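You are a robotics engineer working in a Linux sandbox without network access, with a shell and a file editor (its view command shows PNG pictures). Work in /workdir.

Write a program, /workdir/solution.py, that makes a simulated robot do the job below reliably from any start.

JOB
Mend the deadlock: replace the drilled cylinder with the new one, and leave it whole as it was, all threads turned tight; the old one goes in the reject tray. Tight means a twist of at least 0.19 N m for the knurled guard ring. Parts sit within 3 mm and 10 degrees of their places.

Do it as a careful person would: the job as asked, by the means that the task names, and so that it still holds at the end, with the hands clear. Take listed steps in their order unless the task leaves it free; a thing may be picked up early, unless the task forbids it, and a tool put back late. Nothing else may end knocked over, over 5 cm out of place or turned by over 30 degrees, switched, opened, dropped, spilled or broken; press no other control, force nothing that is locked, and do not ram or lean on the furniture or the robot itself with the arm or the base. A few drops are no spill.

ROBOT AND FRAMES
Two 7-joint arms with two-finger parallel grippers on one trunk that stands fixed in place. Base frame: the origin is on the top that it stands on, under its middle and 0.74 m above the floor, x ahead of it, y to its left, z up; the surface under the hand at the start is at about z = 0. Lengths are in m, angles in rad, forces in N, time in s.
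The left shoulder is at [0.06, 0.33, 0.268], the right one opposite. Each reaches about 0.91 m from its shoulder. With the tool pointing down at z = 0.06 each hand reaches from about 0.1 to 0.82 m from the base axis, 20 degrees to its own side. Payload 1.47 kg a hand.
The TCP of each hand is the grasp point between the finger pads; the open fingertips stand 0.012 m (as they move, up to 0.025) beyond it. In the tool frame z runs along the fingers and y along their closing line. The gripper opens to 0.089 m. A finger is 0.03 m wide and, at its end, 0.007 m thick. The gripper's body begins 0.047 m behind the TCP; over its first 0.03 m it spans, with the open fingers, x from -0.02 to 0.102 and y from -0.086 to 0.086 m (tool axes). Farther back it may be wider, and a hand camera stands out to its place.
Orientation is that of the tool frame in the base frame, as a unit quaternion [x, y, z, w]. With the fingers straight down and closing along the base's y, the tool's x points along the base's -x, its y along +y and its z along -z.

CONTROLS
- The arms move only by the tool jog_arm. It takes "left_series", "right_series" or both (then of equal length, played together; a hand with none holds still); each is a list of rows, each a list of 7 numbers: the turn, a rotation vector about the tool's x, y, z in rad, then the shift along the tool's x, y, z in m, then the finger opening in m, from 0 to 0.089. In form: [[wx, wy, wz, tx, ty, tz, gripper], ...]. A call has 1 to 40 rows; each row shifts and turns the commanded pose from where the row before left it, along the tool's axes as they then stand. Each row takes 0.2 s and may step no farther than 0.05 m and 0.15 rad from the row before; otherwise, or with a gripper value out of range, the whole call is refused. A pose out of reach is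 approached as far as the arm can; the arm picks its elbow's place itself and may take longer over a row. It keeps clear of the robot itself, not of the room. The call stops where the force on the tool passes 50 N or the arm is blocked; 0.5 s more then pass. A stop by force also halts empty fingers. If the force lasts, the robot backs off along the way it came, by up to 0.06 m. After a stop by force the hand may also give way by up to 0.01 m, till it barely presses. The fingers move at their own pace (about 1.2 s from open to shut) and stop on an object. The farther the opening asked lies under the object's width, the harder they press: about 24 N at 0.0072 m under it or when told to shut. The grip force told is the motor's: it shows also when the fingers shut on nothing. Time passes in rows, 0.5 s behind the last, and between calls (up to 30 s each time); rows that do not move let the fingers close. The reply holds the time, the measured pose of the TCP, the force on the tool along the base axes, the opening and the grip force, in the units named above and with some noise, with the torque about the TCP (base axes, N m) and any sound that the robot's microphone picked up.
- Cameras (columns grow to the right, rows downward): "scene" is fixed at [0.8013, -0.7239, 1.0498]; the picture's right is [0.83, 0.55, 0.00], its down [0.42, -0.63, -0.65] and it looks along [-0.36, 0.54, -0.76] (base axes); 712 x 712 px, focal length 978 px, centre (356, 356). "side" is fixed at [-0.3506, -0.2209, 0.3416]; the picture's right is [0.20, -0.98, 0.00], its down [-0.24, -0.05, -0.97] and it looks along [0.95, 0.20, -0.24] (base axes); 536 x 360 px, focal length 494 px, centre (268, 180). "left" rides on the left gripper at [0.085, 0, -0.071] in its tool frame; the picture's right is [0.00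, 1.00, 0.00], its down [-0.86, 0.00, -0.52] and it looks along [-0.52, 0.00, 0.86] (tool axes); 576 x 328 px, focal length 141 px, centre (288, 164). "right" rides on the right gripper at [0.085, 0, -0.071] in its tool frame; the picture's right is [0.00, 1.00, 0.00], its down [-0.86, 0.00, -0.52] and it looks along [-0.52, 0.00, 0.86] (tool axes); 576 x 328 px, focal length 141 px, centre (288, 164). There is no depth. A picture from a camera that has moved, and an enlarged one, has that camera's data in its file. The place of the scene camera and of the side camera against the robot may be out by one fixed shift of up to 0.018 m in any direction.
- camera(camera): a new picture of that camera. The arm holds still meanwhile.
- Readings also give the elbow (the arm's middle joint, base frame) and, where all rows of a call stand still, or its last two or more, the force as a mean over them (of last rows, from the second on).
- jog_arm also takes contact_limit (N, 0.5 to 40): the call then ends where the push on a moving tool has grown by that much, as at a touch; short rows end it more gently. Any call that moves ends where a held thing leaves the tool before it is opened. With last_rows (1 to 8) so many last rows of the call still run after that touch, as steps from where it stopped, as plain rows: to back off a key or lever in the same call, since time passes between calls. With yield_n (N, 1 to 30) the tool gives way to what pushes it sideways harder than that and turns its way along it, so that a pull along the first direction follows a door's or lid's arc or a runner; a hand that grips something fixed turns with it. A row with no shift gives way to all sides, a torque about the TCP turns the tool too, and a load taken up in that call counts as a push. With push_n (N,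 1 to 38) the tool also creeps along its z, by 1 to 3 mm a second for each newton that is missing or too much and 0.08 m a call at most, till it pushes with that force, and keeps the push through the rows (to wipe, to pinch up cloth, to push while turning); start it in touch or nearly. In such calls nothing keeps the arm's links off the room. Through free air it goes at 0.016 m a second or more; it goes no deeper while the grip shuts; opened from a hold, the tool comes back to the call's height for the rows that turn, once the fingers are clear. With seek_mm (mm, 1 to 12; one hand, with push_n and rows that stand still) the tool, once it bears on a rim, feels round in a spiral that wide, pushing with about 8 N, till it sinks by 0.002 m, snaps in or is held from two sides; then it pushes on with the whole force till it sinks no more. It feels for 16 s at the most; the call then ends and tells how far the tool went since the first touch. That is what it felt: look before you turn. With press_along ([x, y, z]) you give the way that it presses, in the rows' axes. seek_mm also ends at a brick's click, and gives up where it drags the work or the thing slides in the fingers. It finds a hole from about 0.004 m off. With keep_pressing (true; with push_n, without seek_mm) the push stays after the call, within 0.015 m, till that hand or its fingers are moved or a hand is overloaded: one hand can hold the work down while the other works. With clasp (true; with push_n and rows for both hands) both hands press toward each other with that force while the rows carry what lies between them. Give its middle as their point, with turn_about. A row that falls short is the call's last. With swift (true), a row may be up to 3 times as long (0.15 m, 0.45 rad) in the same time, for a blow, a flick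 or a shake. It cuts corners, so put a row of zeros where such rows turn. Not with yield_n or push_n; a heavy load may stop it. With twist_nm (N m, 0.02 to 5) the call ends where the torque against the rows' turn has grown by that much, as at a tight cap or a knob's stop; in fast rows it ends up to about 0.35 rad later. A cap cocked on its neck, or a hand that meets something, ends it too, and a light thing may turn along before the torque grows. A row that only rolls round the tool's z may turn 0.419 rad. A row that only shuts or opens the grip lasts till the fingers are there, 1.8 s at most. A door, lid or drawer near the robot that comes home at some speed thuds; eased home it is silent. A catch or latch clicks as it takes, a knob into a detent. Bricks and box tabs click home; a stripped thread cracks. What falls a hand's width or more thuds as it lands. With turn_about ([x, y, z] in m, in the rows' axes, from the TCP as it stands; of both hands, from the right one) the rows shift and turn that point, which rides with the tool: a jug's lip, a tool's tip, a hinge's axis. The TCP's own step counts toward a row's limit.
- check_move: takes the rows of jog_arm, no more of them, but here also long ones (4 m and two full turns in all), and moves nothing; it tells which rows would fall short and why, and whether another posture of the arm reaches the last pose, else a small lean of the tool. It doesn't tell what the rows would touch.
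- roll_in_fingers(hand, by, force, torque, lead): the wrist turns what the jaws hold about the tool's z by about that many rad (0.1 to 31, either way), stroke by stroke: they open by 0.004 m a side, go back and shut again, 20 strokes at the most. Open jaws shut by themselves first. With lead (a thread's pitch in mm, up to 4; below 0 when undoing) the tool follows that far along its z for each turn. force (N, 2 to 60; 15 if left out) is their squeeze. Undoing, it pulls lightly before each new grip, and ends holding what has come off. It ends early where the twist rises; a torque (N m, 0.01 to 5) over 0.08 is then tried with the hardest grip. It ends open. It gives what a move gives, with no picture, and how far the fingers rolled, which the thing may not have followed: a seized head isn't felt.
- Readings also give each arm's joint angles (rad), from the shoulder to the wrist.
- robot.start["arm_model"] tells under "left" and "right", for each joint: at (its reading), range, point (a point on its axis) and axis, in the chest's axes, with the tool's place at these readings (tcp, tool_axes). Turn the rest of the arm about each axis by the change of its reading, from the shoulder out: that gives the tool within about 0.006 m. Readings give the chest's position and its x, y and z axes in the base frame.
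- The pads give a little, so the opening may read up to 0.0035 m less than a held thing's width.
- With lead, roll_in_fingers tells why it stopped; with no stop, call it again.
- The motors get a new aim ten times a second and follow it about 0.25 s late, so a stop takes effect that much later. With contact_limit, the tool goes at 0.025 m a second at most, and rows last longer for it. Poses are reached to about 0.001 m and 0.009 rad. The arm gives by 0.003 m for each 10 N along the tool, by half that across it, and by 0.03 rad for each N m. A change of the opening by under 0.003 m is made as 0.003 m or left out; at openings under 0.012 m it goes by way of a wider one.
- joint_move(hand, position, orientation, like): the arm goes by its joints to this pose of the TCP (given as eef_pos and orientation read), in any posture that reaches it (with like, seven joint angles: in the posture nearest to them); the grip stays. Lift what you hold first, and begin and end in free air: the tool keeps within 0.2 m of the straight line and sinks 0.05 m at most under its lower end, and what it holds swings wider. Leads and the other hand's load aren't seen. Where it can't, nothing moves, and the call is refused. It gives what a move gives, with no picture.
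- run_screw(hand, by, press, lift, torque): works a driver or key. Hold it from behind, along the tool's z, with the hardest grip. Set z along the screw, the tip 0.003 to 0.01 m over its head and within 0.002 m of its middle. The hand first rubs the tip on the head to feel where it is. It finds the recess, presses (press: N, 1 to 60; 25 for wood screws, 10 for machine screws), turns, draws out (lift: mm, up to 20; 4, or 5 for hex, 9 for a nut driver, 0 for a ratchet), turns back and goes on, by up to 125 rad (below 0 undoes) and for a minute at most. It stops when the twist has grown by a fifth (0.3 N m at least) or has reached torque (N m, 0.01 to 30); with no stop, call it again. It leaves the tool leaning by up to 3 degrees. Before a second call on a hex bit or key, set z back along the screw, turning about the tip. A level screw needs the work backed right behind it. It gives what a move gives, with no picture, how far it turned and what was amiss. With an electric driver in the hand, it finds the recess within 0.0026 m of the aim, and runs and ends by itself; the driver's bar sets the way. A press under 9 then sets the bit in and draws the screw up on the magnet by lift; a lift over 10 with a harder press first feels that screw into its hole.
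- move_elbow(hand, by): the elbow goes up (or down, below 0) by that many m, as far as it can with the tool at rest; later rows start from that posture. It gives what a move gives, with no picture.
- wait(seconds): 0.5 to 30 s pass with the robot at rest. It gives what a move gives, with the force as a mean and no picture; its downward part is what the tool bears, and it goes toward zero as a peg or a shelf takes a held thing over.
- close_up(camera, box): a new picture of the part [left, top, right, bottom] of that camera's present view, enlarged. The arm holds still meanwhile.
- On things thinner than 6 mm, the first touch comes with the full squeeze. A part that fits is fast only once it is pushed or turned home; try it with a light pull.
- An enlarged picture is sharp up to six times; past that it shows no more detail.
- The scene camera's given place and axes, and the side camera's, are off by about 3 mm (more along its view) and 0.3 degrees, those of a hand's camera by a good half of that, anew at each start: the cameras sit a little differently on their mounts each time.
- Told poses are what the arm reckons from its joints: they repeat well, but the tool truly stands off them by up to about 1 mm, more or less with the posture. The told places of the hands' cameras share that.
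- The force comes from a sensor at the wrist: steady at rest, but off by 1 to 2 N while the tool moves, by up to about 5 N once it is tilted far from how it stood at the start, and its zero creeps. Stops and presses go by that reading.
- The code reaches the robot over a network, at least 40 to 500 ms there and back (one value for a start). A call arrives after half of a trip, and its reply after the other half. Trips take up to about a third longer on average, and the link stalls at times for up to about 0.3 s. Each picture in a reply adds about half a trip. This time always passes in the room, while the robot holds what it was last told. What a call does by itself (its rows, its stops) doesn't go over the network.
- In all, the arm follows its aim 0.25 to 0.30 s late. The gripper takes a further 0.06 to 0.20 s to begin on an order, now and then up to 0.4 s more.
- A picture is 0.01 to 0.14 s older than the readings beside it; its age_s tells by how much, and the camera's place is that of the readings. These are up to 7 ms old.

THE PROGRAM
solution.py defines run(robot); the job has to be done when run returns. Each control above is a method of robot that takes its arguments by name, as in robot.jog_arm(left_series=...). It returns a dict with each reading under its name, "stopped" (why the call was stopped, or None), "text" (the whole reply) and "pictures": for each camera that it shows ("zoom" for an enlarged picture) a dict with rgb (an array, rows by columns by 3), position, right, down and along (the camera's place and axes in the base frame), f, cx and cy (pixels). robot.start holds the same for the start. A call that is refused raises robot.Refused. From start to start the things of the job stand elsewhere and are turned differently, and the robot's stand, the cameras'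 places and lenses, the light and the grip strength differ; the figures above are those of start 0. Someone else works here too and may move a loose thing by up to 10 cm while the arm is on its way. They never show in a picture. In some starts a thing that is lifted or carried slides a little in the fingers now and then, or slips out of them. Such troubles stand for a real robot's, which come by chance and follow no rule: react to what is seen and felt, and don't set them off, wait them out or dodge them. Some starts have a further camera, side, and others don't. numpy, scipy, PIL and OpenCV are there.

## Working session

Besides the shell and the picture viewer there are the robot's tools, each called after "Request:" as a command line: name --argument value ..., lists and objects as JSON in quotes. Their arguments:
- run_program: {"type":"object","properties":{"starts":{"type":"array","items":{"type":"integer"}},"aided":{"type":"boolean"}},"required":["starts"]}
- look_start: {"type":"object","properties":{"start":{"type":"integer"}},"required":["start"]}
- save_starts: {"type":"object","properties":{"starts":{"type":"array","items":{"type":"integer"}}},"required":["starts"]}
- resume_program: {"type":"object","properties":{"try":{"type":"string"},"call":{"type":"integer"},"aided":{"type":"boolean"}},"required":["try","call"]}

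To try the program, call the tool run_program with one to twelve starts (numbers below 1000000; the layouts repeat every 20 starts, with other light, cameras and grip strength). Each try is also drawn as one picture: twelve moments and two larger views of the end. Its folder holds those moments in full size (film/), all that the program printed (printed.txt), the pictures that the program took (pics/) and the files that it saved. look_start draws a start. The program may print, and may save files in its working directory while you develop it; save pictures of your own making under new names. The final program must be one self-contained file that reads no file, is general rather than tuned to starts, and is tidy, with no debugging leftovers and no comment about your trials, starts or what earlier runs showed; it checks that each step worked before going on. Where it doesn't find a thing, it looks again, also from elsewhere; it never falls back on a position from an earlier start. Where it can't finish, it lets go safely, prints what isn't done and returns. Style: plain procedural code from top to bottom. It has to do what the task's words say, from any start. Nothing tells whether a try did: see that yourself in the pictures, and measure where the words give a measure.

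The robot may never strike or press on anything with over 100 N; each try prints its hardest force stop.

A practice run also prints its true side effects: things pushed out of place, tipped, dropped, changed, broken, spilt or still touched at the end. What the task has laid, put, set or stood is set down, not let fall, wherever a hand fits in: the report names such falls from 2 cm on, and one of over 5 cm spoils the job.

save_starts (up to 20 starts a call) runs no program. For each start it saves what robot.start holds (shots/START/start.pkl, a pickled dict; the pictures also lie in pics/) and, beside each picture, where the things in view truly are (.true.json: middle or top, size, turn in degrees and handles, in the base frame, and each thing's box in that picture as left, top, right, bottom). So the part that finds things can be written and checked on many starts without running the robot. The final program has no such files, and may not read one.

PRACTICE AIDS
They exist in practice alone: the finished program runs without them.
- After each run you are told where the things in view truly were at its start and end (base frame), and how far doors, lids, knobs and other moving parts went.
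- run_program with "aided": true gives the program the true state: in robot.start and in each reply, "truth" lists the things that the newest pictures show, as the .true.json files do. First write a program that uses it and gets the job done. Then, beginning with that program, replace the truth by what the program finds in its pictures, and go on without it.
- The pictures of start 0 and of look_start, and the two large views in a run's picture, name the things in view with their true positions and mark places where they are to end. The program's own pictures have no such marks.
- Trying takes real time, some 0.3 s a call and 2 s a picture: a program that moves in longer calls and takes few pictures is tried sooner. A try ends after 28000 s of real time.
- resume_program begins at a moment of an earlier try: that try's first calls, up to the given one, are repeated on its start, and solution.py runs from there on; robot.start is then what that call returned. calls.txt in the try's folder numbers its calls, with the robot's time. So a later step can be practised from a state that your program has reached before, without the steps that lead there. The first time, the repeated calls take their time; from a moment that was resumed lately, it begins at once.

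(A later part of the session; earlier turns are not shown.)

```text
 274.6  jog r 1 {'contact_limit': 8} [ 284.  -212.6   73. ] F [0.4, -0.2, 0.5] Tz -0.01 w 0.0718 0.1 q7 -2.173 
 276.1  jog r 1  [ 284.2 -212.2   73.2] F [0.3, -0.1, 0.8] Tz 0.01 w 0.0551 27.8 q7 -2.161 
 283.1  jog r 35 {'twist_nm': 0.14} [ 283.  -211.9   72. ] F [-2.4, -1.4, 3.1] Tz -0.19 w 0.0548 28.1 q7 1.504 stopped in row 32 (right hand): the torque grew by the amount asked
 284.8  jog r 1  [ 283.  -211.8   72. ] F [0.4, -0.3, 0.3] Tz 0.0 w 0.0718 0.1 q7 1.503 
 288.8  jog r 1 {'contact_limit': 8} [ 283.7 -212.1   73.3] F [0.5, -0.2, 0.2] Tz -0.01 w 0.0718 0.2 q7 -2.171 
 290.4  jog r 1  [ 283.7 -212.    73.2] F [0.3, 0.0, 0.4] Tz 0.0 w 0.0551 27.9 q7 -2.168 
 291.2  jog r 1  [ 283.7 -212.    73.2] F [0.6, -0.4, 0.6] Tz 0.24 w 0.0551 27.9 q7 -2.152 
 292.2  jog r 1  [ 283.7 -212.    73.2] F [0.6, -0.5, 0.5] Tz 0.26 w 0.0551 28.0 q7 -2.122 
 293.1  jog r 1  [ 283.7 -212.    73.2] F [0.5, -0.4, 0.7] Tz 0.29 w 0.0551 27.8 q7 -2.096 
 294.0  jog r 1  [ 283.7 -212.    73.2] F [0.7, -0.7, 0.6] Tz 0.29 w 0.0551 27.3 q7 -2.073 
 294.9  jog r 1  [ 283.7 -212.1   73.2] F [0.6, -0.6, 0.4] Tz 0.31 w 0.0551 27.8 q7 -2.042 
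 295.8  jog r 1  [ 283.7 -212.1   73.2] F [0.6, -0.5, 0.2] Tz 0.33 w 0.0551 28.0 q7 -2.018 
 296.7  jog r 1  [ 283.7 -212.1   73.2] F [0.4, -0.6, 0.3] Tz 0.34 w 0.0551 27.6 q7 -1.995 
 297.6  jog r 1  [ 283.7 -212.1   73.1] F [0.9, -0.9, 0.6] Tz 0.34 w 0.0551 27.6 q7 -1.963 
 298.5  jog r 1  [ 283.6 -212.1   73.1] F [0.6, -0.7, 0.6] Tz 0.36 w 0.0551 27.8 q7 -1.939 
 299.5  jog r 1  [ 283.5 -212.    73.1] F [-0.3, -3.4, 1.5] Tz 0.8 w 0.0555 28.7 q7 -1.923 
 300.8  jog r 1  [ 283.4 -212.1   73. ] F [0.5, -0.1, 0.2] Tz -0.01 w 0.0725 0.1 q7 -1.904 
 302.1    plan_grip [ 283.7 -212.1   77.1] wrist 2.10 lean 0.00
 303.5  jog r 1  [ 283.8 -211.7  114.8] F [0.5, -0.2, 0.3] Tz 0.0 w 0.0888 0.0 q7 -1.899 
 303.5   fit glance guard ring s=0.77 [ 283.6 -212.    59.1] dir 0.0 tilt 0.0 ERR [0.6 0.  0.1] yaw -42.0 tilt 0 n=503 0.1s
the guard ring is home and bore 0.80 N m
the deadlock is mended
 304.9  jog r 1  [ 283.8 -211.7  114.8] F [0.4, -0.3, 0.2] Tz -0.01 w 0.0888 0.1 q7 -1.899

start 9: the program ran to its end; ended at 346 s after 172 calls; force stops 0; side effects: none; picture: runs/011_start9/film.png
truly, at the start (base frame, m): new cylinder middle [0.566, -0.344, 0.02], turned 28.0 degrees; knurled guard ring middle [0.354, -0.283, 0.059], turned -45.0 degrees; drilled cylinder middle [0.353, -0.284, 0.05], turned -45.0 degrees; door scrap top [0.209, -0.145, 0.004], turned -45.0 degrees; leaflet middle [0.641, -0.139, 0.133], turned -50.0 degrees; reject tray middle [0.209, -0.145, 0.015], turned -45.0 degrees
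truly, at the end (base frame, m): new cylinder middle [0.353, -0.284, 0.05], turned -46.0 degrees; knurled guard ring middle [0.354, -0.283, 0.059], turned -150.0 degrees; drilled cylinder middle [0.214, -0.15, 0.024], turned -5.0 degrees; door scrap top [0.209, -0.144, 0.004], turned -45.0 degrees; reject tray middle [0.209, -0.144, 0.015], turned -45.0 degrees; leaflet middle [0.641, -0.139, 0.133], turned -50.0 degrees
it': 8} [ 353.  -284.1   73. ] F [-0.5, -0.1, 0.2] Tz 0.0 w 0.072 0.1 q7 -2.281 
 299.4  jog r 1  [ 353.8 -283.2   73.5] F [1.3, 3.3, 0.3] Tz 0.01 w 0.056 28.0 q7 -2.281 
 307.1  jog r 35 {'twist_nm': 0.14} [ 353.7 -282.4   72.4] F [1.1, 4.5, 0.0] Tz 0.01 w 0.056 27.9 q7 2.215 
 308.9  jog r 1  [ 353.7 -282.4   72.3] F [-0.1, -0.1, 0.3] Tz -0.01 w 0.0715 0.1 q7 2.218 
 313.2  jog r 1 {'contact_limit': 8} [ 353.1 -283.6   73.1] F [0.1, -0.1, 0.1] Tz 0.0 w 0.0715 0.0 q7 -2.279 
 314.8  jog r 1  [ 354.2 -283.1   73. ] F [-0.1, -0.4, 0.1] Tz 0.02 w 0.0553 28.3 q7 -2.279 
 321.8  jog r 35 {'twist_nm': 0.14} [ 353.5 -283.1   71.8] F [-1.9, 0.1, 1.1] Tz -0.23 w 0.0548 27.8 q7 1.588 stopped in row 32 (right hand): the torque grew by the amount asked
 323.2  jog r 1  [ 353.5 -283.1   71.8] F [-0.2, -0.3, 0.2] Tz -0.01 w 0.0725 0.0 q7 1.587 
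 327.1  jog r 1 {'contact_limit': 8} [ 353.4 -283.    73.4] F [0.0, -0.1, 0.3] Tz -0.02 w 0.0725 0.0 q7 -2.276 
 328.7  jog r 1  [ 353.5 -282.7   73.5] F [0.2, 0.8, 0.4] Tz 0.01 w 0.0555 28.1 q7 -2.276 
 329.6  jog r 1  [ 353.5 -282.7   73.5] F [0.6, -0.4, 0.5] Tz 0.22 w 0.0555 27.9 q7 -2.25 
 330.6  jog r 1  [ 353.5 -282.7   73.5] F [-0.1, -0.4, 0.4] Tz 0.23 w 0.0555 28.5 q7 -2.224 
 331.6  jog r 1  [ 353.5 -282.7   73.5] F [0.2, -0.5, 0.6] Tz 0.24 w 0.0555 27.6 q7 -2.197 
 332.5  jog r 1  [ 353.5 -282.7   73.5] F [0.1, -0.1, 0.3] Tz 0.28 w 0.0555 28.3 q7 -2.169 
 333.5  jog r 1  [ 353.5 -282.7   73.4] F [0.2, -0.1, 0.5] Tz 0.32 w 0.0555 27.9 q7 -2.142 
 334.5  jog r 1  [ 353.5 -282.7   73.4] F [0.2, -0.7, 0.6] Tz 0.34 w 0.0555 28.2 q7 -2.115 
 335.4  jog r 1  [ 353.5 -282.7   73.4] F [0.0, -0.4, 0.5] Tz 0.34 w 0.0555 27.8 q7 -2.084 
 336.4  jog r 1  [ 353.5 -282.7   73.4] F [0.0, -0.7, 0.3] Tz 0.34 w 0.0555 28.3 q7 -2.058 
 337.3  jog r 1  [ 353.5 -282.7   73.4] F [0.4, -0.5, 0.7] Tz 0.32 w 0.0555 28.1 q7 -2.032 
 338.3  jog r 1  [ 353.5 -282.7   73.4] F [0.7, -0.9, 0.0] Tz 0.82 w 0.0555 27.7 q7 -2.014 
 339.7  jog r 1  [ 353.5 -282.7   73.4] F [0.1, 0.0, 0.1] Tz -0.02 w 0.0725 0.1 q7 -1.988 
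 341.0    plan_grip [ 353.5 -282.9   77.1] wrist 2.10 lean 0.00
 342.5  jog r 1  [ 353.4 -283.4  115.4] F [0.1, -0.1, -0.1] Tz -0.02 w 0.0887 0.1 q7 -1.986 
 342.5   fit glance guard ring s=0.70 [ 353.5 -282.9   59.1] dir 0.0 tilt 0.0 ERR [-0.5  0.1  0.1] yaw -150.0 tilt 0 n=503 0.2s
the guard ring is home and bore 0.82 N m
the deadlock is mended
 344.1  jog r 1  [ 353.4 -283.4  115.3] F [-0.1, -0.5, 0.0] Tz -0.02 w 0.0887 0.1 q7 -1.986

start 10: the program ran to its end; ended at 514 s after 238 calls; force stops 0; side effects: none; picture: runs/011_start10/film.png
truly, at the start (base frame, m): new cylinder middle [0.17, 0.066, 0.02], turned 87.0 degrees; knurled guard ring middle [0.25, 0.2, 0.059], turned -90.0 degrees; drilled cylinder middle [0.249, 0.2, 0.05], turned -90.0 degrees; door scrap top [0.245, 0.4, 0.004], turned -90.0 degrees; leaflet middle [0.539, 0.217, 0.133], turned -82.0 degrees; reject tray middle [0.245, 0.4, 0.015], turned -90.0 degrees
truly, at the end (base frame, m): new cylinder middle [0.249, 0.2, 0.05], turned -91.0 degrees; knurled guard ring middle [0.25, 0.2, 0.059], turned 169.0 degrees; drilled cylinder middle [0.255, 0.407, 0.024], turned -34.0 degrees; door scrap top [0.245, 0.4, 0.004], turned -90.0 degrees; reject tray middle [0.245, 0.4, 0.015], turned -90.0 degrees; leaflet middle [0.539, 0.217, 0.133], turned -82.0 degrees
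250.1 198.9  73.3] F [-0.2, -0.3, -0.2] Tz 0.01 w 0.0564 27.9 q7 2.082 
 468.7  jog l 35 {'twist_nm': 0.14} [250.4 199.9  72.3] F [2.1, 3.9, -0.4] Tz 0.05 w 0.056 28.0 q7 -2.086 
 470.2  jog l 1  [250.  199.   73.6] F [-0.3, -0.6, -0.5] Tz 0.01 w 0.072 0.0 q7 -2.086 
 474.8  jog l 1 {'contact_limit': 8} [250.  199.4  71.8] F [-0.3, -0.6, -0.6] Tz 0.03 w 0.072 0.1 q7 2.087 
 476.6  jog l 1  [249.9 199.4  71.8] F [-0.6, -0.7, -0.6] Tz 0.02 w 0.0553 27.8 q7 2.087 
 483.6  jog l 35 {'twist_nm': 0.14} [249.9 199.8  71.3] F [-0.5, 0.8, -0.5] Tz -0.08 w 0.0549 28.4 q7 -1.424 stopped in row 31 (left hand): the torque grew by the amount asked
 485.9  jog l 1  [249.8 199.7  71.4] F [-0.3, -0.6, -0.8] Tz 0.02 w 0.0716 0.0 q7 -1.419 
 490.1  jog l 1 {'contact_limit': 8} [249.2 199.1  73.3] F [-0.2, -0.4, -0.7] Tz 0.02 w 0.0716 0.1 q7 2.079 
 491.9  jog l 1  [249.8 199.3  73.7] F [2.3, 0.9, -0.4] Tz 0.04 w 0.0564 28.2 q7 2.079 
 493.1  jog l 1  [249.8 199.3  73.7] F [-0.2, -0.5, 0.4] Tz 0.21 w 0.0564 28.3 q7 2.053 
 494.1  jog l 1  [249.8 199.3  73.8] F [-2.2, 0.5, 2.8] Tz 0.15 w 0.0564 27.6 q7 2.03 
 495.2  jog l 1  [249.8 199.1  74. ] F [0.9, -1.9, 1.0] Tz 0.26 w 0.0564 27.7 q7 2.011 
 496.4  jog l 1  [249.9 199.   74.2] F [-2.2, 1.1, 3.1] Tz -0.05 w 0.0564 27.6 q7 1.986 
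 497.4  jog l 1  [249.8 199.1  74.2] F [2.1, -3.4, -0.5] Tz 0.3 w 0.0564 28.1 q7 1.953 
 498.6  jog l 1  [249.8 199.1  74.2] F [-4.1, 1.8, 5.5] Tz 0.02 w 0.0564 27.9 q7 1.927 
 499.7  jog l 1  [249.8 199.1  74.2] F [1.5, -1.8, 0.9] Tz 0.35 w 0.0564 28.3 q7 1.897 
 500.8  jog l 1  [249.8 199.   74.2] F [-3.8, 1.5, 5.5] Tz 0.08 w 0.0564 28.3 q7 1.876 
 501.9  jog l 1  [249.7 198.9  74.2] F [1.9, -2.4, 0.8] Tz 0.35 w 0.0564 27.7 q7 1.848 
 503.0  jog l 1  [249.7 198.8  74.2] F [-3.7, 1.6, 6.4] Tz 0.24 w 0.0564 28.3 q7 1.82 
 504.1  jog l 1  [249.4 198.7  74. ] F [1.6, -3.1, -0.5] Tz 0.34 w 0.0564 28.1 q7 1.798 
 505.1  jog l 1  [249.3 198.6  73.9] F [0.7, -2.8, 0.1] Tz 0.51 w 0.0564 27.4 q7 1.78 
 506.7  jog l 1  [249.6 199.8  72.9] F [-0.1, -0.4, -0.7] Tz 0.03 w 0.072 0.0 q7 1.758 
 508.2    plan_grip [250.1 199.4  77.1] wrist 2.00 lean 0.00
 509.9  jog l 1  [250.2 199.1 115.2] F [-0.4, -0.5, -0.5] Tz 0.02 w 0.0888 0.0 q7 1.747 
 509.9   fit glance guard ring s=0.68 [250.1 199.3  58.7] dir 0.0 tilt 0.0 ERR [ 0.1 -0.7 -0.3] yaw 169.0 tilt 0 n=503 0.1s
the guard ring is home and bore 0.51 N m
the deadlock is mended
 511.6  jog l 1  [250.2 199.1 115.2] F [-0.4, -0.3, -0.4] Tz 0.01 w 0.0888 0.1 q7 1.747

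start 12: the program ran to its end; ended at 302 s after 169 calls; force stops 0; side effects: none; picture: runs/011_start12/film.png
truly, at the start (base frame, m): new cylinder middle [0.12, 0.077, 0.02], turned 102.0 degrees; knurled guard ring middle [0.25, 0.25, 0.059], turned -90.0 degrees; drilled cylinder middle [0.248, 0.25, 0.05], turned -90.0 degrees; door scrap top [0.245, 0.45, 0.004], turned -90.0 degrees; leaflet middle [0.5, 0.298, 0.133], turned -70.0 degrees; reject tray middle [0.245, 0.45, 0.015], turned -90.0 degrees
truly, at the end (base frame, m): new cylinder middle [0.249, 0.25, 0.05], turned -92.0 degrees; knurled guard ring middle [0.25, 0.25, 0.059], turned -93.0 degrees; drilled cylinder middle [0.248, 0.447, 0.024], turned -35.0 degrees; door scrap top [0.246, 0.45, 0.004], turned -90.0 degrees; leaflet middle [0.5, 0.298, 0.133], turned -70.0 degrees; reject tray middle [0.246, 0.45, 0.015], turned -90.0 degrees
contact_limit': 8} [250.1 250.3  73.3] F [0.6, 0.4, 0.3] Tz -0.01 w 0.0718 0.1 q7 2.175 
 258.6  jog l 1  [249.9 250.4  73.4] F [-1.2, 0.0, 0.9] Tz -0.02 w 0.0551 27.8 q7 2.175 
 266.7  jog l 35 {'twist_nm': 0.14} [250.1 250.2  72.4] F [-0.2, -2.7, 0.3] Tz 0.03 w 0.0547 28.0 q7 -1.957 
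 267.9  jog l 1  [250.5 250.9  73.4] F [0.6, 0.2, 0.4] Tz -0.01 w 0.0714 0.0 q7 -1.955 
 272.0  jog l 1 {'contact_limit': 8} [249.8 251.2  72.8] F [0.7, 0.5, 0.5] Tz -0.01 w 0.0714 0.0 q7 2.173 
 273.4  jog l 1  [249.8 250.4  73. ] F [2.0, 1.0, 0.6] Tz -0.02 w 0.0555 28.1 q7 2.176 
 280.3  jog l 35 {'twist_nm': 0.14} [250.1 250.3  72.3] F [-1.3, 1.0, 1.0] Tz 0.01 w 0.0547 27.6 q7 -1.354 stopped in row 32 (left hand): the torque grew by the amount asked
 281.5  jog l 1  [250.2 250.4  72.3] F [0.5, 0.5, 0.6] Tz -0.01 w 0.0714 0.0 q7 -1.346 
 285.1  jog l 1 {'contact_limit': 8} [250.  250.2  73.2] F [0.6, 0.6, 0.5] Tz -0.01 w 0.0714 0.1 q7 2.157 
 286.6  jog l 1  [249.8 250.1  73.2] F [-0.9, -0.1, 0.9] Tz 0.0 w 0.0555 27.3 q7 2.157 
 287.4  jog l 1  [249.8 250.1  73.2] F [1.5, -3.9, 0.4] Tz 0.19 w 0.0555 28.1 q7 2.149 
 288.2  jog l 1  [249.8 250.2  73.2] F [0.4, 1.7, 1.1] Tz 0.05 w 0.0555 27.5 q7 2.131 
 289.0  jog l 1  [249.8 250.3  73.2] F [1.5, 0.6, 0.6] Tz 0.05 w 0.0555 27.5 q7 2.105 
 289.9  jog l 1  [249.7 250.5  73.2] F [5.7, -0.3, 0.2] Tz 0.24 w 0.0555 28.1 q7 2.068 
 290.7  jog l 1  [249.7 250.5  73.2] F [4.5, -0.4, 0.3] Tz 0.27 w 0.0555 27.6 q7 2.051 
 291.5  jog l 1  [249.7 250.6  73.2] F [2.7, 1.5, 0.5] Tz 0.13 w 0.0555 28.0 q7 2.021 
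 292.3  jog l 1  [249.7 250.6  73.2] F [-0.3, 3.4, 3.0] Tz 0.08 w 0.0555 27.7 q7 1.998 
 293.1  jog l 1  [249.9 250.8  73.2] F [7.1, -0.4, 0.5] Tz 0.28 w 0.0551 28.2 q7 1.969 
 294.0  jog l 1  [249.9 250.7  73.2] F [-1.3, 2.0, 3.3] Tz 0.24 w 0.0551 27.6 q7 1.948 
 294.8  jog l 1  [250.  250.7  73.1] F [0.4, 1.7, 1.6] Tz 0.4 w 0.0551 28.0 q7 1.934 
 295.6  jog l 1  [249.8 250.5  73.3] F [1.4, -2.2, 0.4] Tz 0.75 w 0.0555 27.7 q7 1.911 
 296.8  jog l 1  [249.8 250.5  73.3] F [0.7, 0.5, 0.5] Tz -0.01 w 0.0726 0.0 q7 1.888 
 298.1    plan_grip [250.5 250.4  77.1] wrist 2.10 lean 0.00
 299.4  jog l 1  [249.7 249.9 115.3] F [0.7, 0.5, 0.5] Tz -0.01 w 0.0889 0.1 q7 1.923 
 299.4   fit glance guard ring s=0.64 [250.4 250.4  58.6] dir 0.0 tilt 0.0 ERR [ 0.4  0.4 -0.4] yaw -93.0 tilt 0 n=503 0.1s
the guard ring is home and bore 0.75 N m
the deadlock is mended
 300.5  jog l 1  [249.7 249.9 115.2] F [0.6, 0.5, 0.4] Tz -0.01 w 0.0889 0.2 q7 1.923

start 13: the program ran to its end; ended at 450 s after 226 calls; force stops 0; side effects: none; picture: runs/011_start13/film.png
truly, at the start (base frame, m): new cylinder middle [0.181, -0.037, 0.02], turned -95.0 degrees; knurled guard ring middle [0.25, 0.15, 0.059], turned -90.0 degrees; drilled cylinder middle [0.249, 0.15, 0.05], turned -90.0 degrees; door scrap top [0.245, 0.35, 0.004], turned -90.0 degrees; leaflet middle [0.478, 0.072, 0.133], turned -76.0 degrees; reject tray middle [0.245, 0.35, 0.015], turned -90.0 degrees
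truly, at the end (base frame, m): new cylinder middle [0.249, 0.15, 0.05], turned -90.0 degrees; hardened steel collar middle [0.25, 0.15, 0.061], turned -89.0 degrees; knurled guard ring middle [0.25, 0.15, 0.059], turned -87.0 degrees; drilled cylinder middle [0.254, 0.347, 0.024], turned -149.0 degrees; door scrap top [0.246, 0.35, 0.004], turned -90.0 degrees; leaflet middle [0.478, 0.072, 0.133], turned -76.0 degrees; reject tray middle [0.246, 0.35, 0.015], turned -90.0 degrees
0.7 149.4  73.6] F [-0.6, 0.0, 0.1] Tz 0.01 w 0.0716 0.1 q7 -2.25 
 398.9  jog l 1 {'contact_limit': 8} [250.4 149.4  73.2] F [-0.4, -0.2, 0.3] Tz 0.0 w 0.072 0.1 q7 2.058 
 400.7  jog l 1  [250.6 149.4  73.3] F [0.2, -0.4, 0.1] Tz 0.01 w 0.0553 28.6 q7 2.058 
 409.3  jog l 35 {'twist_nm': 0.14} [250.2 149.7  72.3] F [0.6, -0.9, -2.6] Tz 0.03 w 0.0553 27.2 q7 -2.239 
 411.5  jog l 1  [250.2 149.4  73.1] F [-0.6, 0.0, 0.2] Tz 0.0 w 0.072 0.0 q7 -2.244 
 416.1  jog l 1 {'contact_limit': 8} [249.7 149.7  72.9] F [-0.4, -0.2, 0.1] Tz 0.01 w 0.072 0.1 q7 2.049 
 417.6  jog l 1  [250.4 149.7  73.1] F [2.1, 0.9, 0.2] Tz 0.01 w 0.0553 27.9 q7 2.049 
 424.7  jog l 35 {'twist_nm': 0.14} [250.3 149.7  72. ] F [-1.2, 2.4, 1.5] Tz -0.12 w 0.0547 27.8 q7 -1.667 stopped in row 32 (left hand): the torque grew by the amount asked
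 426.3  jog l 1  [250.3 149.7  72. ] F [-0.5, -0.3, 0.1] Tz 0.01 w 0.0716 0.1 q7 -1.665 
 430.3  jog l 1 {'contact_limit': 8} [250.1 148.8  73. ] F [-0.6, -0.2, -0.1] Tz 0.01 w 0.0716 0.0 q7 2.035 
 431.8  jog l 1  [250.6 148.9  73.1] F [1.7, 0.7, 0.4] Tz 0.05 w 0.0553 27.5 q7 2.035 
 432.8  jog l 1  [250.6 148.9  73. ] F [-1.9, 0.6, 1.6] Tz 0.18 w 0.0553 27.9 q7 2.019 
 433.8  jog l 1  [250.6 148.9  72.9] F [-2.4, 1.6, 3.7] Tz 0.19 w 0.0553 28.6 q7 1.988 
 434.8  jog l 1  [250.6 149.   72.9] F [-2.4, 1.7, 0.7] Tz 0.16 w 0.0547 27.9 q7 1.96 
 435.8  jog l 1  [250.6 149.2  72.9] F [-2.1, 1.4, 0.0] Tz 0.24 w 0.0547 27.5 q7 1.934 
 436.7  jog l 1  [250.6 149.3  72.9] F [1.4, -1.2, -0.1] Tz 0.09 w 0.0547 27.9 q7 1.906 
 437.8  jog l 1  [250.6 149.3  72.8] F [1.9, 2.3, 0.0] Tz 0.15 w 0.0547 28.0 q7 1.881 
 438.8  jog l 1  [250.6 149.3  72.8] F [-0.1, 3.9, 0.1] Tz 0.16 w 0.0547 28.1 q7 1.859 
 439.7  jog l 1  [250.6 149.3  72.8] F [2.7, 1.1, 0.0] Tz 0.33 w 0.0547 27.6 q7 1.831 
 440.7  jog l 1  [250.6 149.3  72.8] F [4.2, -0.7, -0.1] Tz 0.35 w 0.0547 28.2 q7 1.806 
 441.8  jog l 1  [250.5 149.6  72.6] F [4.1, 0.0, -0.2] Tz 0.48 w 0.0547 27.5 q7 1.778 
 443.2  jog l 1  [250.  148.6  73.5] F [-0.5, -0.2, 0.2] Tz 0.01 w 0.0716 0.1 q7 1.765 
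 444.6    plan_grip [250.3 149.5  77.1] wrist 2.10 lean 0.00
 446.2  jog l 1  [250.3 149.5 114.9] F [-0.4, 0.0, -0.1] Tz 0.0 w 0.0884 0.2 q7 1.766 
 446.2   fit glance guard ring s=0.65 [250.3 149.4  59.1] dir 0.0 tilt 0.0 ERR [ 0.3 -0.6  0.1] yaw -87.0 tilt 0 n=503 0.1s
the guard ring is home and bore 0.48 N m
the deadlock is mended
 447.6  jog l 1  [250.2 149.5 114.9] F [-0.6, -0.1, 0.0] Tz 0.0 w 0.0884 0.0 q7 1.766

start 15: the program ran to its end; ended at 342 s after 164 calls; force stops 0; side effects: none; picture: runs/011_start15/film.png
truly, at the start (base frame, m): new cylinder middle [0.192, 0.018, 0.02], turned 52.0 degrees; knurled guard ring middle [0.25, 0.15, 0.059], turned -90.0 degrees; drilled cylinder middle [0.249, 0.15, 0.05], turned -90.0 degrees; door scrap top [0.245, 0.35, 0.004], turned -90.0 degrees; leaflet middle [0.55, 0.099, 0.133], turned -104.0 degrees; reject tray middle [0.245, 0.35, 0.015], turned -90.0 degrees
truly, at the end (base frame, m): new cylinder middle [0.248, 0.149, 0.05], turned -90.0 degrees; hardened steel collar middle [0.25, 0.15, 0.061], turned -92.0 degrees; knurled guard ring middle [0.25, 0.15, 0.059], turned -83.0 degrees; drilled cylinder middle [0.254, 0.356, 0.024], turned -150.0 degrees; door scrap top [0.245, 0.35, 0.004], turned -90.0 degrees; reject tray middle [0.245, 0.35, 0.015], turned -90.0 degrees; leaflet middle [0.55, 0.099, 0.133], turned -104.0 degrees
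': 0.14} [250.3 149.8  71.2] F [1.1, -1.0, 0.0] Tz 0.04 w 0.0564 27.8 q7 -2.265 
 286.5  jog l 1  [250.2 150.   72.4] F [0.0, 0.0, 0.2] Tz 0.0 w 0.072 0.0 q7 -2.264 
 290.9  jog l 1 {'contact_limit': 8} [250.5 149.1  73.4] F [0.1, 0.1, 0.2] Tz 0.0 w 0.072 0.1 q7 2.053 
 292.6  jog l 1  [250.4 149.3  73.2] F [0.0, 0.1, 0.4] Tz 0.0 w 0.0559 27.5 q7 2.053 
 301.2  jog l 35 {'twist_nm': 0.14} [250.5 149.8  72.3] F [1.1, -1.1, -2.5] Tz -0.03 w 0.0559 27.6 q7 -2.253 
 303.4  jog l 1  [250.6 149.9  73. ] F [0.0, -0.1, 0.1] Tz 0.0 w 0.0715 0.1 q7 -2.253 
 307.9  jog l 1 {'contact_limit': 8} [250.4 149.8  72.5] F [0.1, -0.2, 0.2] Tz 0.0 w 0.0715 0.1 q7 2.051 
 309.5  jog l 1  [250.2 150.2  72.3] F [-0.7, 0.6, 0.1] Tz 0.01 w 0.0551 28.1 q7 2.046 
 316.7  jog l 35 {'twist_nm': 0.14} [250.4 149.8  71.3] F [-1.6, 3.8, 1.3] Tz -0.23 w 0.0549 28.1 q7 -1.663 stopped in row 32 (left hand): the torque grew by the amount asked
 318.1  jog l 1  [250.4 149.8  71.3] F [0.2, 0.1, 0.3] Tz 0.0 w 0.0715 0.0 q7 -1.651 
 322.2  jog l 1 {'contact_limit': 8} [250.7 149.1  73.8] F [0.2, 0.0, 0.0] Tz 0.0 w 0.0715 0.1 q7 2.035 
 323.9  jog l 1  [250.4 149.4  73.5] F [-0.6, -0.1, 0.7] Tz 0.01 w 0.0551 27.9 q7 2.04 
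 324.9  jog l 1  [250.4 149.5  73.5] F [1.4, -0.9, 0.3] Tz 0.24 w 0.0551 28.6 q7 2.014 
 325.9  jog l 1  [250.5 149.5  73.4] F [-1.7, 2.3, 3.9] Tz 0.13 w 0.0551 27.7 q7 1.99 
 327.0  jog l 1  [250.3 149.7  73.4] F [-1.5, 2.4, 4.2] Tz 0.13 w 0.0551 27.9 q7 1.957 
 328.0  jog l 1  [250.3 149.8  73.4] F [-2.4, 3.2, 5.3] Tz 0.17 w 0.0551 28.3 q7 1.934 
 329.1  jog l 1  [250.4 149.9  73.3] F [-1.4, 3.1, 4.4] Tz 0.07 w 0.0549 27.7 q7 1.899 
 330.1  jog l 1  [250.3 149.8  73.3] F [3.6, -1.9, 0.1] Tz 0.35 w 0.0549 27.9 q7 1.885 
 331.1  jog l 1  [250.4 149.9  73.3] F [-4.2, 5.3, 6.4] Tz 0.27 w 0.0549 27.6 q7 1.859 
 332.2  jog l 1  [250.4 149.9  73.3] F [-3.7, 4.7, 3.5] Tz 0.12 w 0.0549 27.9 q7 1.829 
 333.2  jog l 1  [250.3 149.6  73.3] F [-0.9, -0.5, 0.2] Tz 0.86 w 0.0551 28.1 q7 1.812 
 334.7  jog l 1  [250.2 149.5  73.2] F [0.2, 0.0, 0.1] Tz 0.0 w 0.072 0.1 q7 1.794 
 336.1    plan_grip [250.5 149.6  77.1] wrist 2.10 lean 0.00
 337.7  jog l 1  [250.9 149.7 114.9] F [0.1, 0.1, 0.2] Tz -0.01 w 0.0889 0.0 q7 1.772 
 337.7   fit glance guard ring s=0.56 [250.3 149.4  58.2] dir 0.0 tilt 0.0 ERR [ 0.3 -0.6 -0.8] yaw -83.0 tilt 0 n=503 0.1s
the guard ring is home and bore 0.86 N m
the deadlock is mended
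 339.4  jog l 1  [251.  149.7 114.9] F [0.2, 0.0, 0.0] Tz -0.01 w 0.0889 0.0 q7 1.772

start 16: the program ran to its end; ended at 296 s after 167 calls; force stops 0; side effects: none; picture: runs/011_start16/film.png
truly, at the start (base frame, m): new cylinder middle [0.42, -0.271, 0.02], turned 21.0 degrees; knurled guard ring middle [0.283, -0.212, 0.059], turned -45.0 degrees; drilled cylinder middle [0.282, -0.213, 0.05], turned -45.0 degrees; door scrap top [0.138, -0.074, 0.004], turned -45.0 degrees; leaflet middle [0.503, -0.062, 0.133], turned -33.0 degrees; reject tray middle [0.138, -0.074, 0.015], turned -45.0 degrees
truly, at the end (base frame, m): new cylinder middle [0.282, -0.213, 0.05], turned -48.0 degrees; knurled guard ring middle [0.283, -0.212, 0.059], turned -63.0 degrees; drilled cylinder middle [0.141, -0.086, 0.024], turned 0.0 degrees; leaflet middle [0.503, -0.062, 0.133], turned -33.0 degrees; reject tray middle [0.138, -0.074, 0.015], turned -45.0 degrees
   73.2] F [0.2, 0.0, 0.3] Tz -0.01 w 0.0718 0.0 q7 -2.155 
 272.1  jog r 1  [ 282.5 -211.7   73.1] F [0.0, -1.3, 0.4] Tz 0.0 w 0.0562 27.7 q7 -2.15 
 272.9  jog r 1  [ 282.5 -211.7   73.1] F [-0.1, -0.5, 0.2] Tz 0.22 w 0.0562 28.4 q7 -2.129 
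 273.8  jog r 1  [ 282.5 -211.7   73.1] F [0.0, -0.1, 0.2] Tz 0.23 w 0.0562 27.8 q7 -2.103 
 274.6  jog r 1  [ 282.5 -211.7   73.1] F [0.5, -0.2, 0.4] Tz 0.26 w 0.0562 27.9 q7 -2.08 
 275.4  jog r 1  [ 282.5 -211.7   73.1] F [0.3, -0.2, 0.2] Tz 0.29 w 0.0562 27.7 q7 -2.051 
 276.3  jog r 1  [ 282.5 -211.6   73.1] F [0.0, 0.0, 0.5] Tz 0.28 w 0.0562 27.6 q7 -2.028 
 277.1  jog r 1  [ 282.6 -211.6   73.1] F [0.3, 0.1, 0.4] Tz 0.32 w 0.0562 27.6 q7 -2.0 
 278.0  jog r 1  [ 282.6 -211.6   73.1] F [-0.1, 0.1, 0.4] Tz 0.34 w 0.0562 27.9 q7 -1.976 
 278.9  jog r 1  [ 282.6 -211.6   73.1] F [0.3, -0.5, 0.5] Tz 0.33 w 0.0562 27.8 q7 -1.95 
 279.7  jog r 1  [ 282.6 -211.6   73.1] F [-0.1, -1.1, 0.8] Tz 0.35 w 0.0562 27.5 q7 -1.922 
 280.5  jog r 1  [ 282.6 -211.6   73. ] F [-1.1, 0.0, 1.5] Tz 0.3 w 0.0562 27.7 q7 -1.894 
 281.4  jog r 1  [ 282.5 -211.5   72.8] F [0.4, 0.0, 0.2] Tz 0.4 w 0.0562 27.9 q7 -1.871 
 282.2  jog r 1  [ 282.  -211.1   72.8] F [-0.5, 2.4, 0.3] Tz 0.36 w 0.0562 27.8 q7 -1.843 
 283.1  jog r 1  [ 281.9 -211.    72.5] F [1.1, 5.3, 0.4] Tz 0.31 w 0.0562 28.2 q7 -1.815 
 283.9  jog r 1  [ 282.4 -211.5   72.8] F [0.3, 4.3, 0.4] Tz 0.19 w 0.0562 28.0 q7 -1.794 
 284.8  jog r 1  [ 282.2 -211.3   72.8] F [-0.5, 2.1, 0.3] Tz 0.17 w 0.0559 28.0 q7 -1.763 
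 285.6  jog r 1  [ 282.1 -211.2   72.8] F [0.7, 4.7, 0.3] Tz 0.16 w 0.0559 28.6 q7 -1.742 
 286.5  jog r 1  [ 282.4 -211.5   73. ] F [1.4, 2.9, 0.2] Tz 0.02 w 0.0555 27.9 q7 -1.705 
 287.3  jog r 1  [ 282.7 -211.6   73. ] F [-0.2, -0.3, 0.4] Tz -0.01 w 0.0551 28.0 q7 -1.676 
 288.2  jog r 1  [ 282.2 -211.2   73. ] F [1.0, 3.9, 0.4] Tz 0.03 w 0.0548 27.8 q7 -1.649 
 289.0  jog r 1  [ 282.2 -211.2   73. ] F [1.8, 2.3, 0.4] Tz 0.7 w 0.0548 28.1 q7 -1.637 
 290.3  jog r 1  [ 281.6 -212.2   73.8] F [0.1, 0.0, 0.3] Tz 0.0 w 0.0718 0.0 q7 -1.62 
 291.5    plan_grip [ 282.5 -212.1   77.1] wrist 1.80 lean 0.00
 292.9  jog r 1  [ 282.2 -212.4  114.7] F [0.0, 0.1, 0.2] Tz 0.0 w 0.0884 0.1 q7 -1.611 
 292.9   fit glance guard ring s=0.72 [ 282.8 -212.1   59. ] dir 0.0 tilt 0.0 ERR [-0.2 -0.1  0. ] yaw -63.0 tilt 0 n=503 0.2s
the guard ring is home and bore 0.70 N m
the deadlock is mended
 294.1  jog r 1  [ 282.2 -212.4  114.7] F [-0.1, 0.0, 0.2] Tz 0.0 w 0.0884 0.0 q7 -1.611

start 18: the program ran to its end; ended at 329 s after 185 calls; force stops 0; side effects: none; picture: runs/011_start18/film.png
truly, at the start (base frame, m): new cylinder middle [0.243, 0.04, 0.02], turned 85.0 degrees; knurled guard ring middle [0.25, 0.25, 0.059], turned -90.0 degrees; drilled cylinder middle [0.249, 0.25, 0.05], turned -90.0 degrees; door scrap top [0.245, 0.45, 0.004], turned -90.0 degrees; leaflet middle [0.492, 0.183, 0.133], turned -73.0 degrees; reject tray middle [0.245, 0.45, 0.015], turned -90.0 degrees
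truly, at the end (base frame, m): new cylinder middle [0.249, 0.25, 0.05], turned -90.0 degrees; knurled guard ring middle [0.25, 0.25, 0.059], turned 172.0 degrees; drilled cylinder middle [0.247, 0.443, 0.024], turned -35.0 degrees; door scrap top [0.246, 0.45, 0.004], turned -90.0 degrees; leaflet middle [0.492, 0.183, 0.133], turned -73.0 degrees; reject tray middle [0.246, 0.45, 0.015], turned -90.0 degrees
  jog l 1  [250.  250.1  73.1] F [0.6, 0.7, -0.4] Tz -0.01 w 0.0547 27.6 q7 2.068 
 293.2  jog l 35 {'twist_nm': 0.14} [249.9 250.   72.4] F [-0.3, -0.7, 0.1] Tz 0.03 w 0.0547 27.7 q7 -2.072 
 294.4  jog l 1  [249.9 250.5  73.1] F [0.5, 0.5, -0.7] Tz -0.01 w 0.0714 0.1 q7 -2.063 
 298.5  jog l 1 {'contact_limit': 8} [249.9 250.3  72.9] F [0.5, 0.6, -0.5] Tz -0.01 w 0.0714 0.0 q7 2.072 
 299.8  jog l 1  [249.8 250.3  72.9] F [0.4, 0.2, -0.3] Tz -0.01 w 0.0555 28.2 q7 2.072 
 306.8  jog l 35 {'twist_nm': 0.14} [250.2 250.1  72.2] F [-0.5, 1.0, -0.4] Tz 0.0 w 0.0547 28.1 q7 -1.529 stopped in row 32 (left hand): the torque grew by the amount asked
 307.9  jog l 1  [250.1 250.1  72.2] F [0.2, 0.8, -0.1] Tz -0.02 w 0.0714 0.0 q7 -1.522 
 311.5  jog l 1 {'contact_limit': 8} [251.  251.   73.3] F [0.5, 0.8, -0.5] Tz 0.0 w 0.0714 0.0 q7 2.037 
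 312.9  jog l 1  [250.2 250.7  73.3] F [-3.0, -1.2, 1.5] Tz -0.03 w 0.0547 28.2 q7 2.037 
 313.7  jog l 1  [250.2 250.7  73.3] F [-2.7, -2.4, 3.6] Tz 0.17 w 0.0547 27.9 q7 2.023 
 314.5  jog l 1  [250.2 250.9  73.3] F [-4.4, 5.4, 5.5] Tz 0.1 w 0.0547 27.7 q7 1.993 
 315.3  jog l 1  [250.3 250.8  73.2] F [-4.4, 4.3, 2.6] Tz 0.06 w 0.0547 27.3 q7 1.969 
 316.1  jog l 1  [250.3 250.8  73.3] F [-6.0, 5.0, 5.1] Tz 0.19 w 0.0547 27.7 q7 1.948 
 316.9  jog l 1  [250.3 250.9  73.2] F [-2.4, 4.2, -0.1] Tz 0.16 w 0.0547 26.9 q7 1.915 
 317.7  jog l 1  [250.3 250.9  73.2] F [-3.5, 1.7, 1.3] Tz 0.3 w 0.0547 28.3 q7 1.89 
 318.5  jog l 1  [250.4 250.8  73.2] F [-3.0, 4.0, 1.0] Tz 0.12 w 0.0547 27.7 q7 1.866 
 319.3  jog l 1  [250.4 250.8  73.1] F [-1.6, 0.6, -0.2] Tz 0.35 w 0.0547 28.0 q7 1.84 
 320.1  jog l 1  [250.3 250.9  73.2] F [2.1, -0.3, -0.1] Tz 0.34 w 0.0547 28.1 q7 1.815 
 320.9  jog l 1  [250.4 250.9  73.2] F [-2.6, 1.8, 1.5] Tz 0.32 w 0.0547 27.7 q7 1.791 
 321.7  jog l 1  [250.4 250.9  73.2] F [-0.7, 2.2, -0.4] Tz 0.23 w 0.0547 28.5 q7 1.766 
 322.5  jog l 1  [250.4 250.7  73.2] F [4.0, -3.0, 0.3] Tz 0.89 w 0.0547 27.7 q7 1.751 
 323.7  jog l 1  [250.4 250.6  73.1] F [0.5, 0.6, -0.3] Tz 0.0 w 0.0714 0.0 q7 1.735 
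 324.9    plan_grip [250.5 250.3  77.1] wrist 2.00 lean 0.00
 326.2  jog l 1  [250.6 250.8 114.8] F [0.4, 1.1, -0.5] Tz -0.01 w 0.0889 0.1 q7 1.71 
 326.2   fit glance guard ring s=0.71 [250.9 250.2  59.1] dir 0.0 tilt 0.0 ERR [0.9 0.2 0.1] yaw 172.0 tilt 0 n=503 0.1s
the guard ring is home and bore 0.89 N m
the deadlock is mended
 327.2  jog l 1  [250.7 250.8 114.8] F [0.7, 1.1, -0.6] Tz -0.01 w 0.0889 0.0 q7 1.71

start 19: the program ran to its end; ended at 311 s after 171 calls; force stops 0; side effects: none; picture: runs/011_start19/film.png
truly, at the start (base frame, m): new cylinder middle [0.123, 0.144, 0.02], turned 39.0 degrees; knurled guard ring middle [0.25, 0.15, 0.059], turned -90.0 degrees; drilled cylinder middle [0.248, 0.15, 0.05], turned -90.0 degrees; door scrap top [0.245, 0.35, 0.004], turned -90.0 degrees; leaflet middle [0.531, 0.284, 0.133], turned -86.0 degrees; reject tray middle [0.245, 0.35, 0.015], turned -90.0 degrees
truly, at the end (base frame, m): new cylinder middle [0.248, 0.15, 0.05], turned -91.0 degrees; hardened steel collar middle [0.25, 0.15, 0.061], turned -92.0 degrees; knurled guard ring middle [0.25, 0.15, 0.059], turned -85.0 degrees; drilled cylinder middle [0.253, 0.356, 0.024], turned -138.0 degrees; door scrap top [0.246, 0.351, 0.004], turned -90.0 degrees; reject tray middle [0.246, 0.351, 0.015], turned -90.0 degrees; leaflet middle [0.531, 0.284, 0.133], turned -86.0 degrees
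4  jog l 1  [250.5 149.7  74.1] F [0.2, 0.8, 0.0] Tz 0.0 w 0.0719 0.1 q7 -2.035 
 266.4  jog l 1 {'contact_limit': 8} [249.5 149.   72.5] F [0.1, 0.1, -0.2] Tz 0.0 w 0.0719 0.0 q7 2.258 
 267.9  jog l 1  [250.3 148.9  72.9] F [2.9, -0.9, -0.4] Tz 0.03 w 0.056 27.3 q7 2.255 
 275.5  jog l 35 {'twist_nm': 0.14} [250.9 149.5  71.5] F [4.8, 1.9, -0.5] Tz 0.04 w 0.056 28.6 q7 -2.025 
 277.2  jog l 1  [250.8 149.6  71.4] F [0.2, 0.6, -0.3] Tz 0.0 w 0.0716 0.2 q7 -2.03 
 281.2  jog l 1 {'contact_limit': 8} [249.7 149.5  72.3] F [0.0, 0.5, 0.1] Tz 0.01 w 0.0716 0.0 q7 2.238 
 282.7  jog l 1  [250.4 149.7  72.4] F [2.8, 0.9, -0.3] Tz 0.02 w 0.0548 27.4 q7 2.238 
 289.6  jog l 35 {'twist_nm': 0.14} [250.7 149.6  71.8] F [1.8, 0.0, 1.9] Tz -0.2 w 0.0548 27.9 q7 -1.484 stopped in row 32 (left hand): the torque grew by the amount asked
 290.9  jog l 1  [250.6 149.7  71.7] F [0.0, 0.5, 0.1] Tz 0.01 w 0.0716 0.1 q7 -1.475 
 294.6  jog l 1 {'contact_limit': 8} [250.4 149.6  72.5] F [0.0, 0.6, 0.1] Tz 0.0 w 0.0716 0.0 q7 2.243 
 296.0  jog l 1  [250.5 149.6  72.5] F [0.8, 0.8, 0.1] Tz 0.01 w 0.0551 27.9 q7 2.243 
 296.8  jog l 1  [250.5 149.6  72.5] F [0.1, 0.1, 0.0] Tz 0.23 w 0.0551 27.3 q7 2.225 
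 297.7  jog l 1  [250.5 149.6  72.5] F [0.3, 0.2, 0.0] Tz 0.23 w 0.0551 28.2 q7 2.201 
 298.5  jog l 1  [250.5 149.6  72.5] F [-1.7, 0.3, 1.2] Tz 0.19 w 0.0551 28.6 q7 2.173 
 299.3  jog l 1  [250.6 149.6  72.5] F [2.6, -1.9, 0.2] Tz 0.3 w 0.0551 28.2 q7 2.145 
 300.2  jog l 1  [250.6 149.7  72.5] F [-0.7, 2.1, 2.4] Tz 0.31 w 0.0551 28.0 q7 2.112 
 301.0  jog l 1  [250.6 149.7  72.4] F [0.9, -1.8, -0.5] Tz 0.29 w 0.0551 27.6 q7 2.087 
 301.9  jog l 1  [250.6 149.7  72.4] F [0.6, 1.6, 1.3] Tz 0.32 w 0.0551 28.1 q7 2.063 
 302.8  jog l 1  [250.6 149.7  72.4] F [2.8, -3.2, -0.3] Tz 0.36 w 0.0551 27.8 q7 2.03 
 303.6  jog l 1  [250.6 149.7  72.4] F [0.5, 4.5, 2.8] Tz 0.32 w 0.0551 27.8 q7 2.009 
 304.5  jog l 1  [250.6 149.7  72.4] F [1.2, -2.1, -0.1] Tz 0.69 w 0.0551 27.9 q7 1.988 
 305.7  jog l 1  [250.4 149.5  72.5] F [0.4, 0.0, -0.1] Tz 0.01 w 0.0719 0.0 q7 1.972 
 306.9    plan_grip [249.9 149.5  77.1] wrist 2.10 lean 0.00
 308.2  jog l 1  [249.8 149.5 115.2] F [0.5, 0.3, -0.3] Tz 0.01 w 0.0887 0.0 q7 1.958 
 308.2   fit glance guard ring s=0.63 [249.8 149.2  58.9] dir 0.0 tilt 0.0 ERR [-0.2 -0.8 -0.1] yaw -85.0 tilt 0 n=503 0.1s
the guard ring is home and bore 0.69 N m
the deadlock is mended
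 309.4  jog l 1  [249.8 149.5 115.2] F [0.4, 0.5, -0.2] Tz 0.0 w 0.0887 0.0 q7 1.958
```

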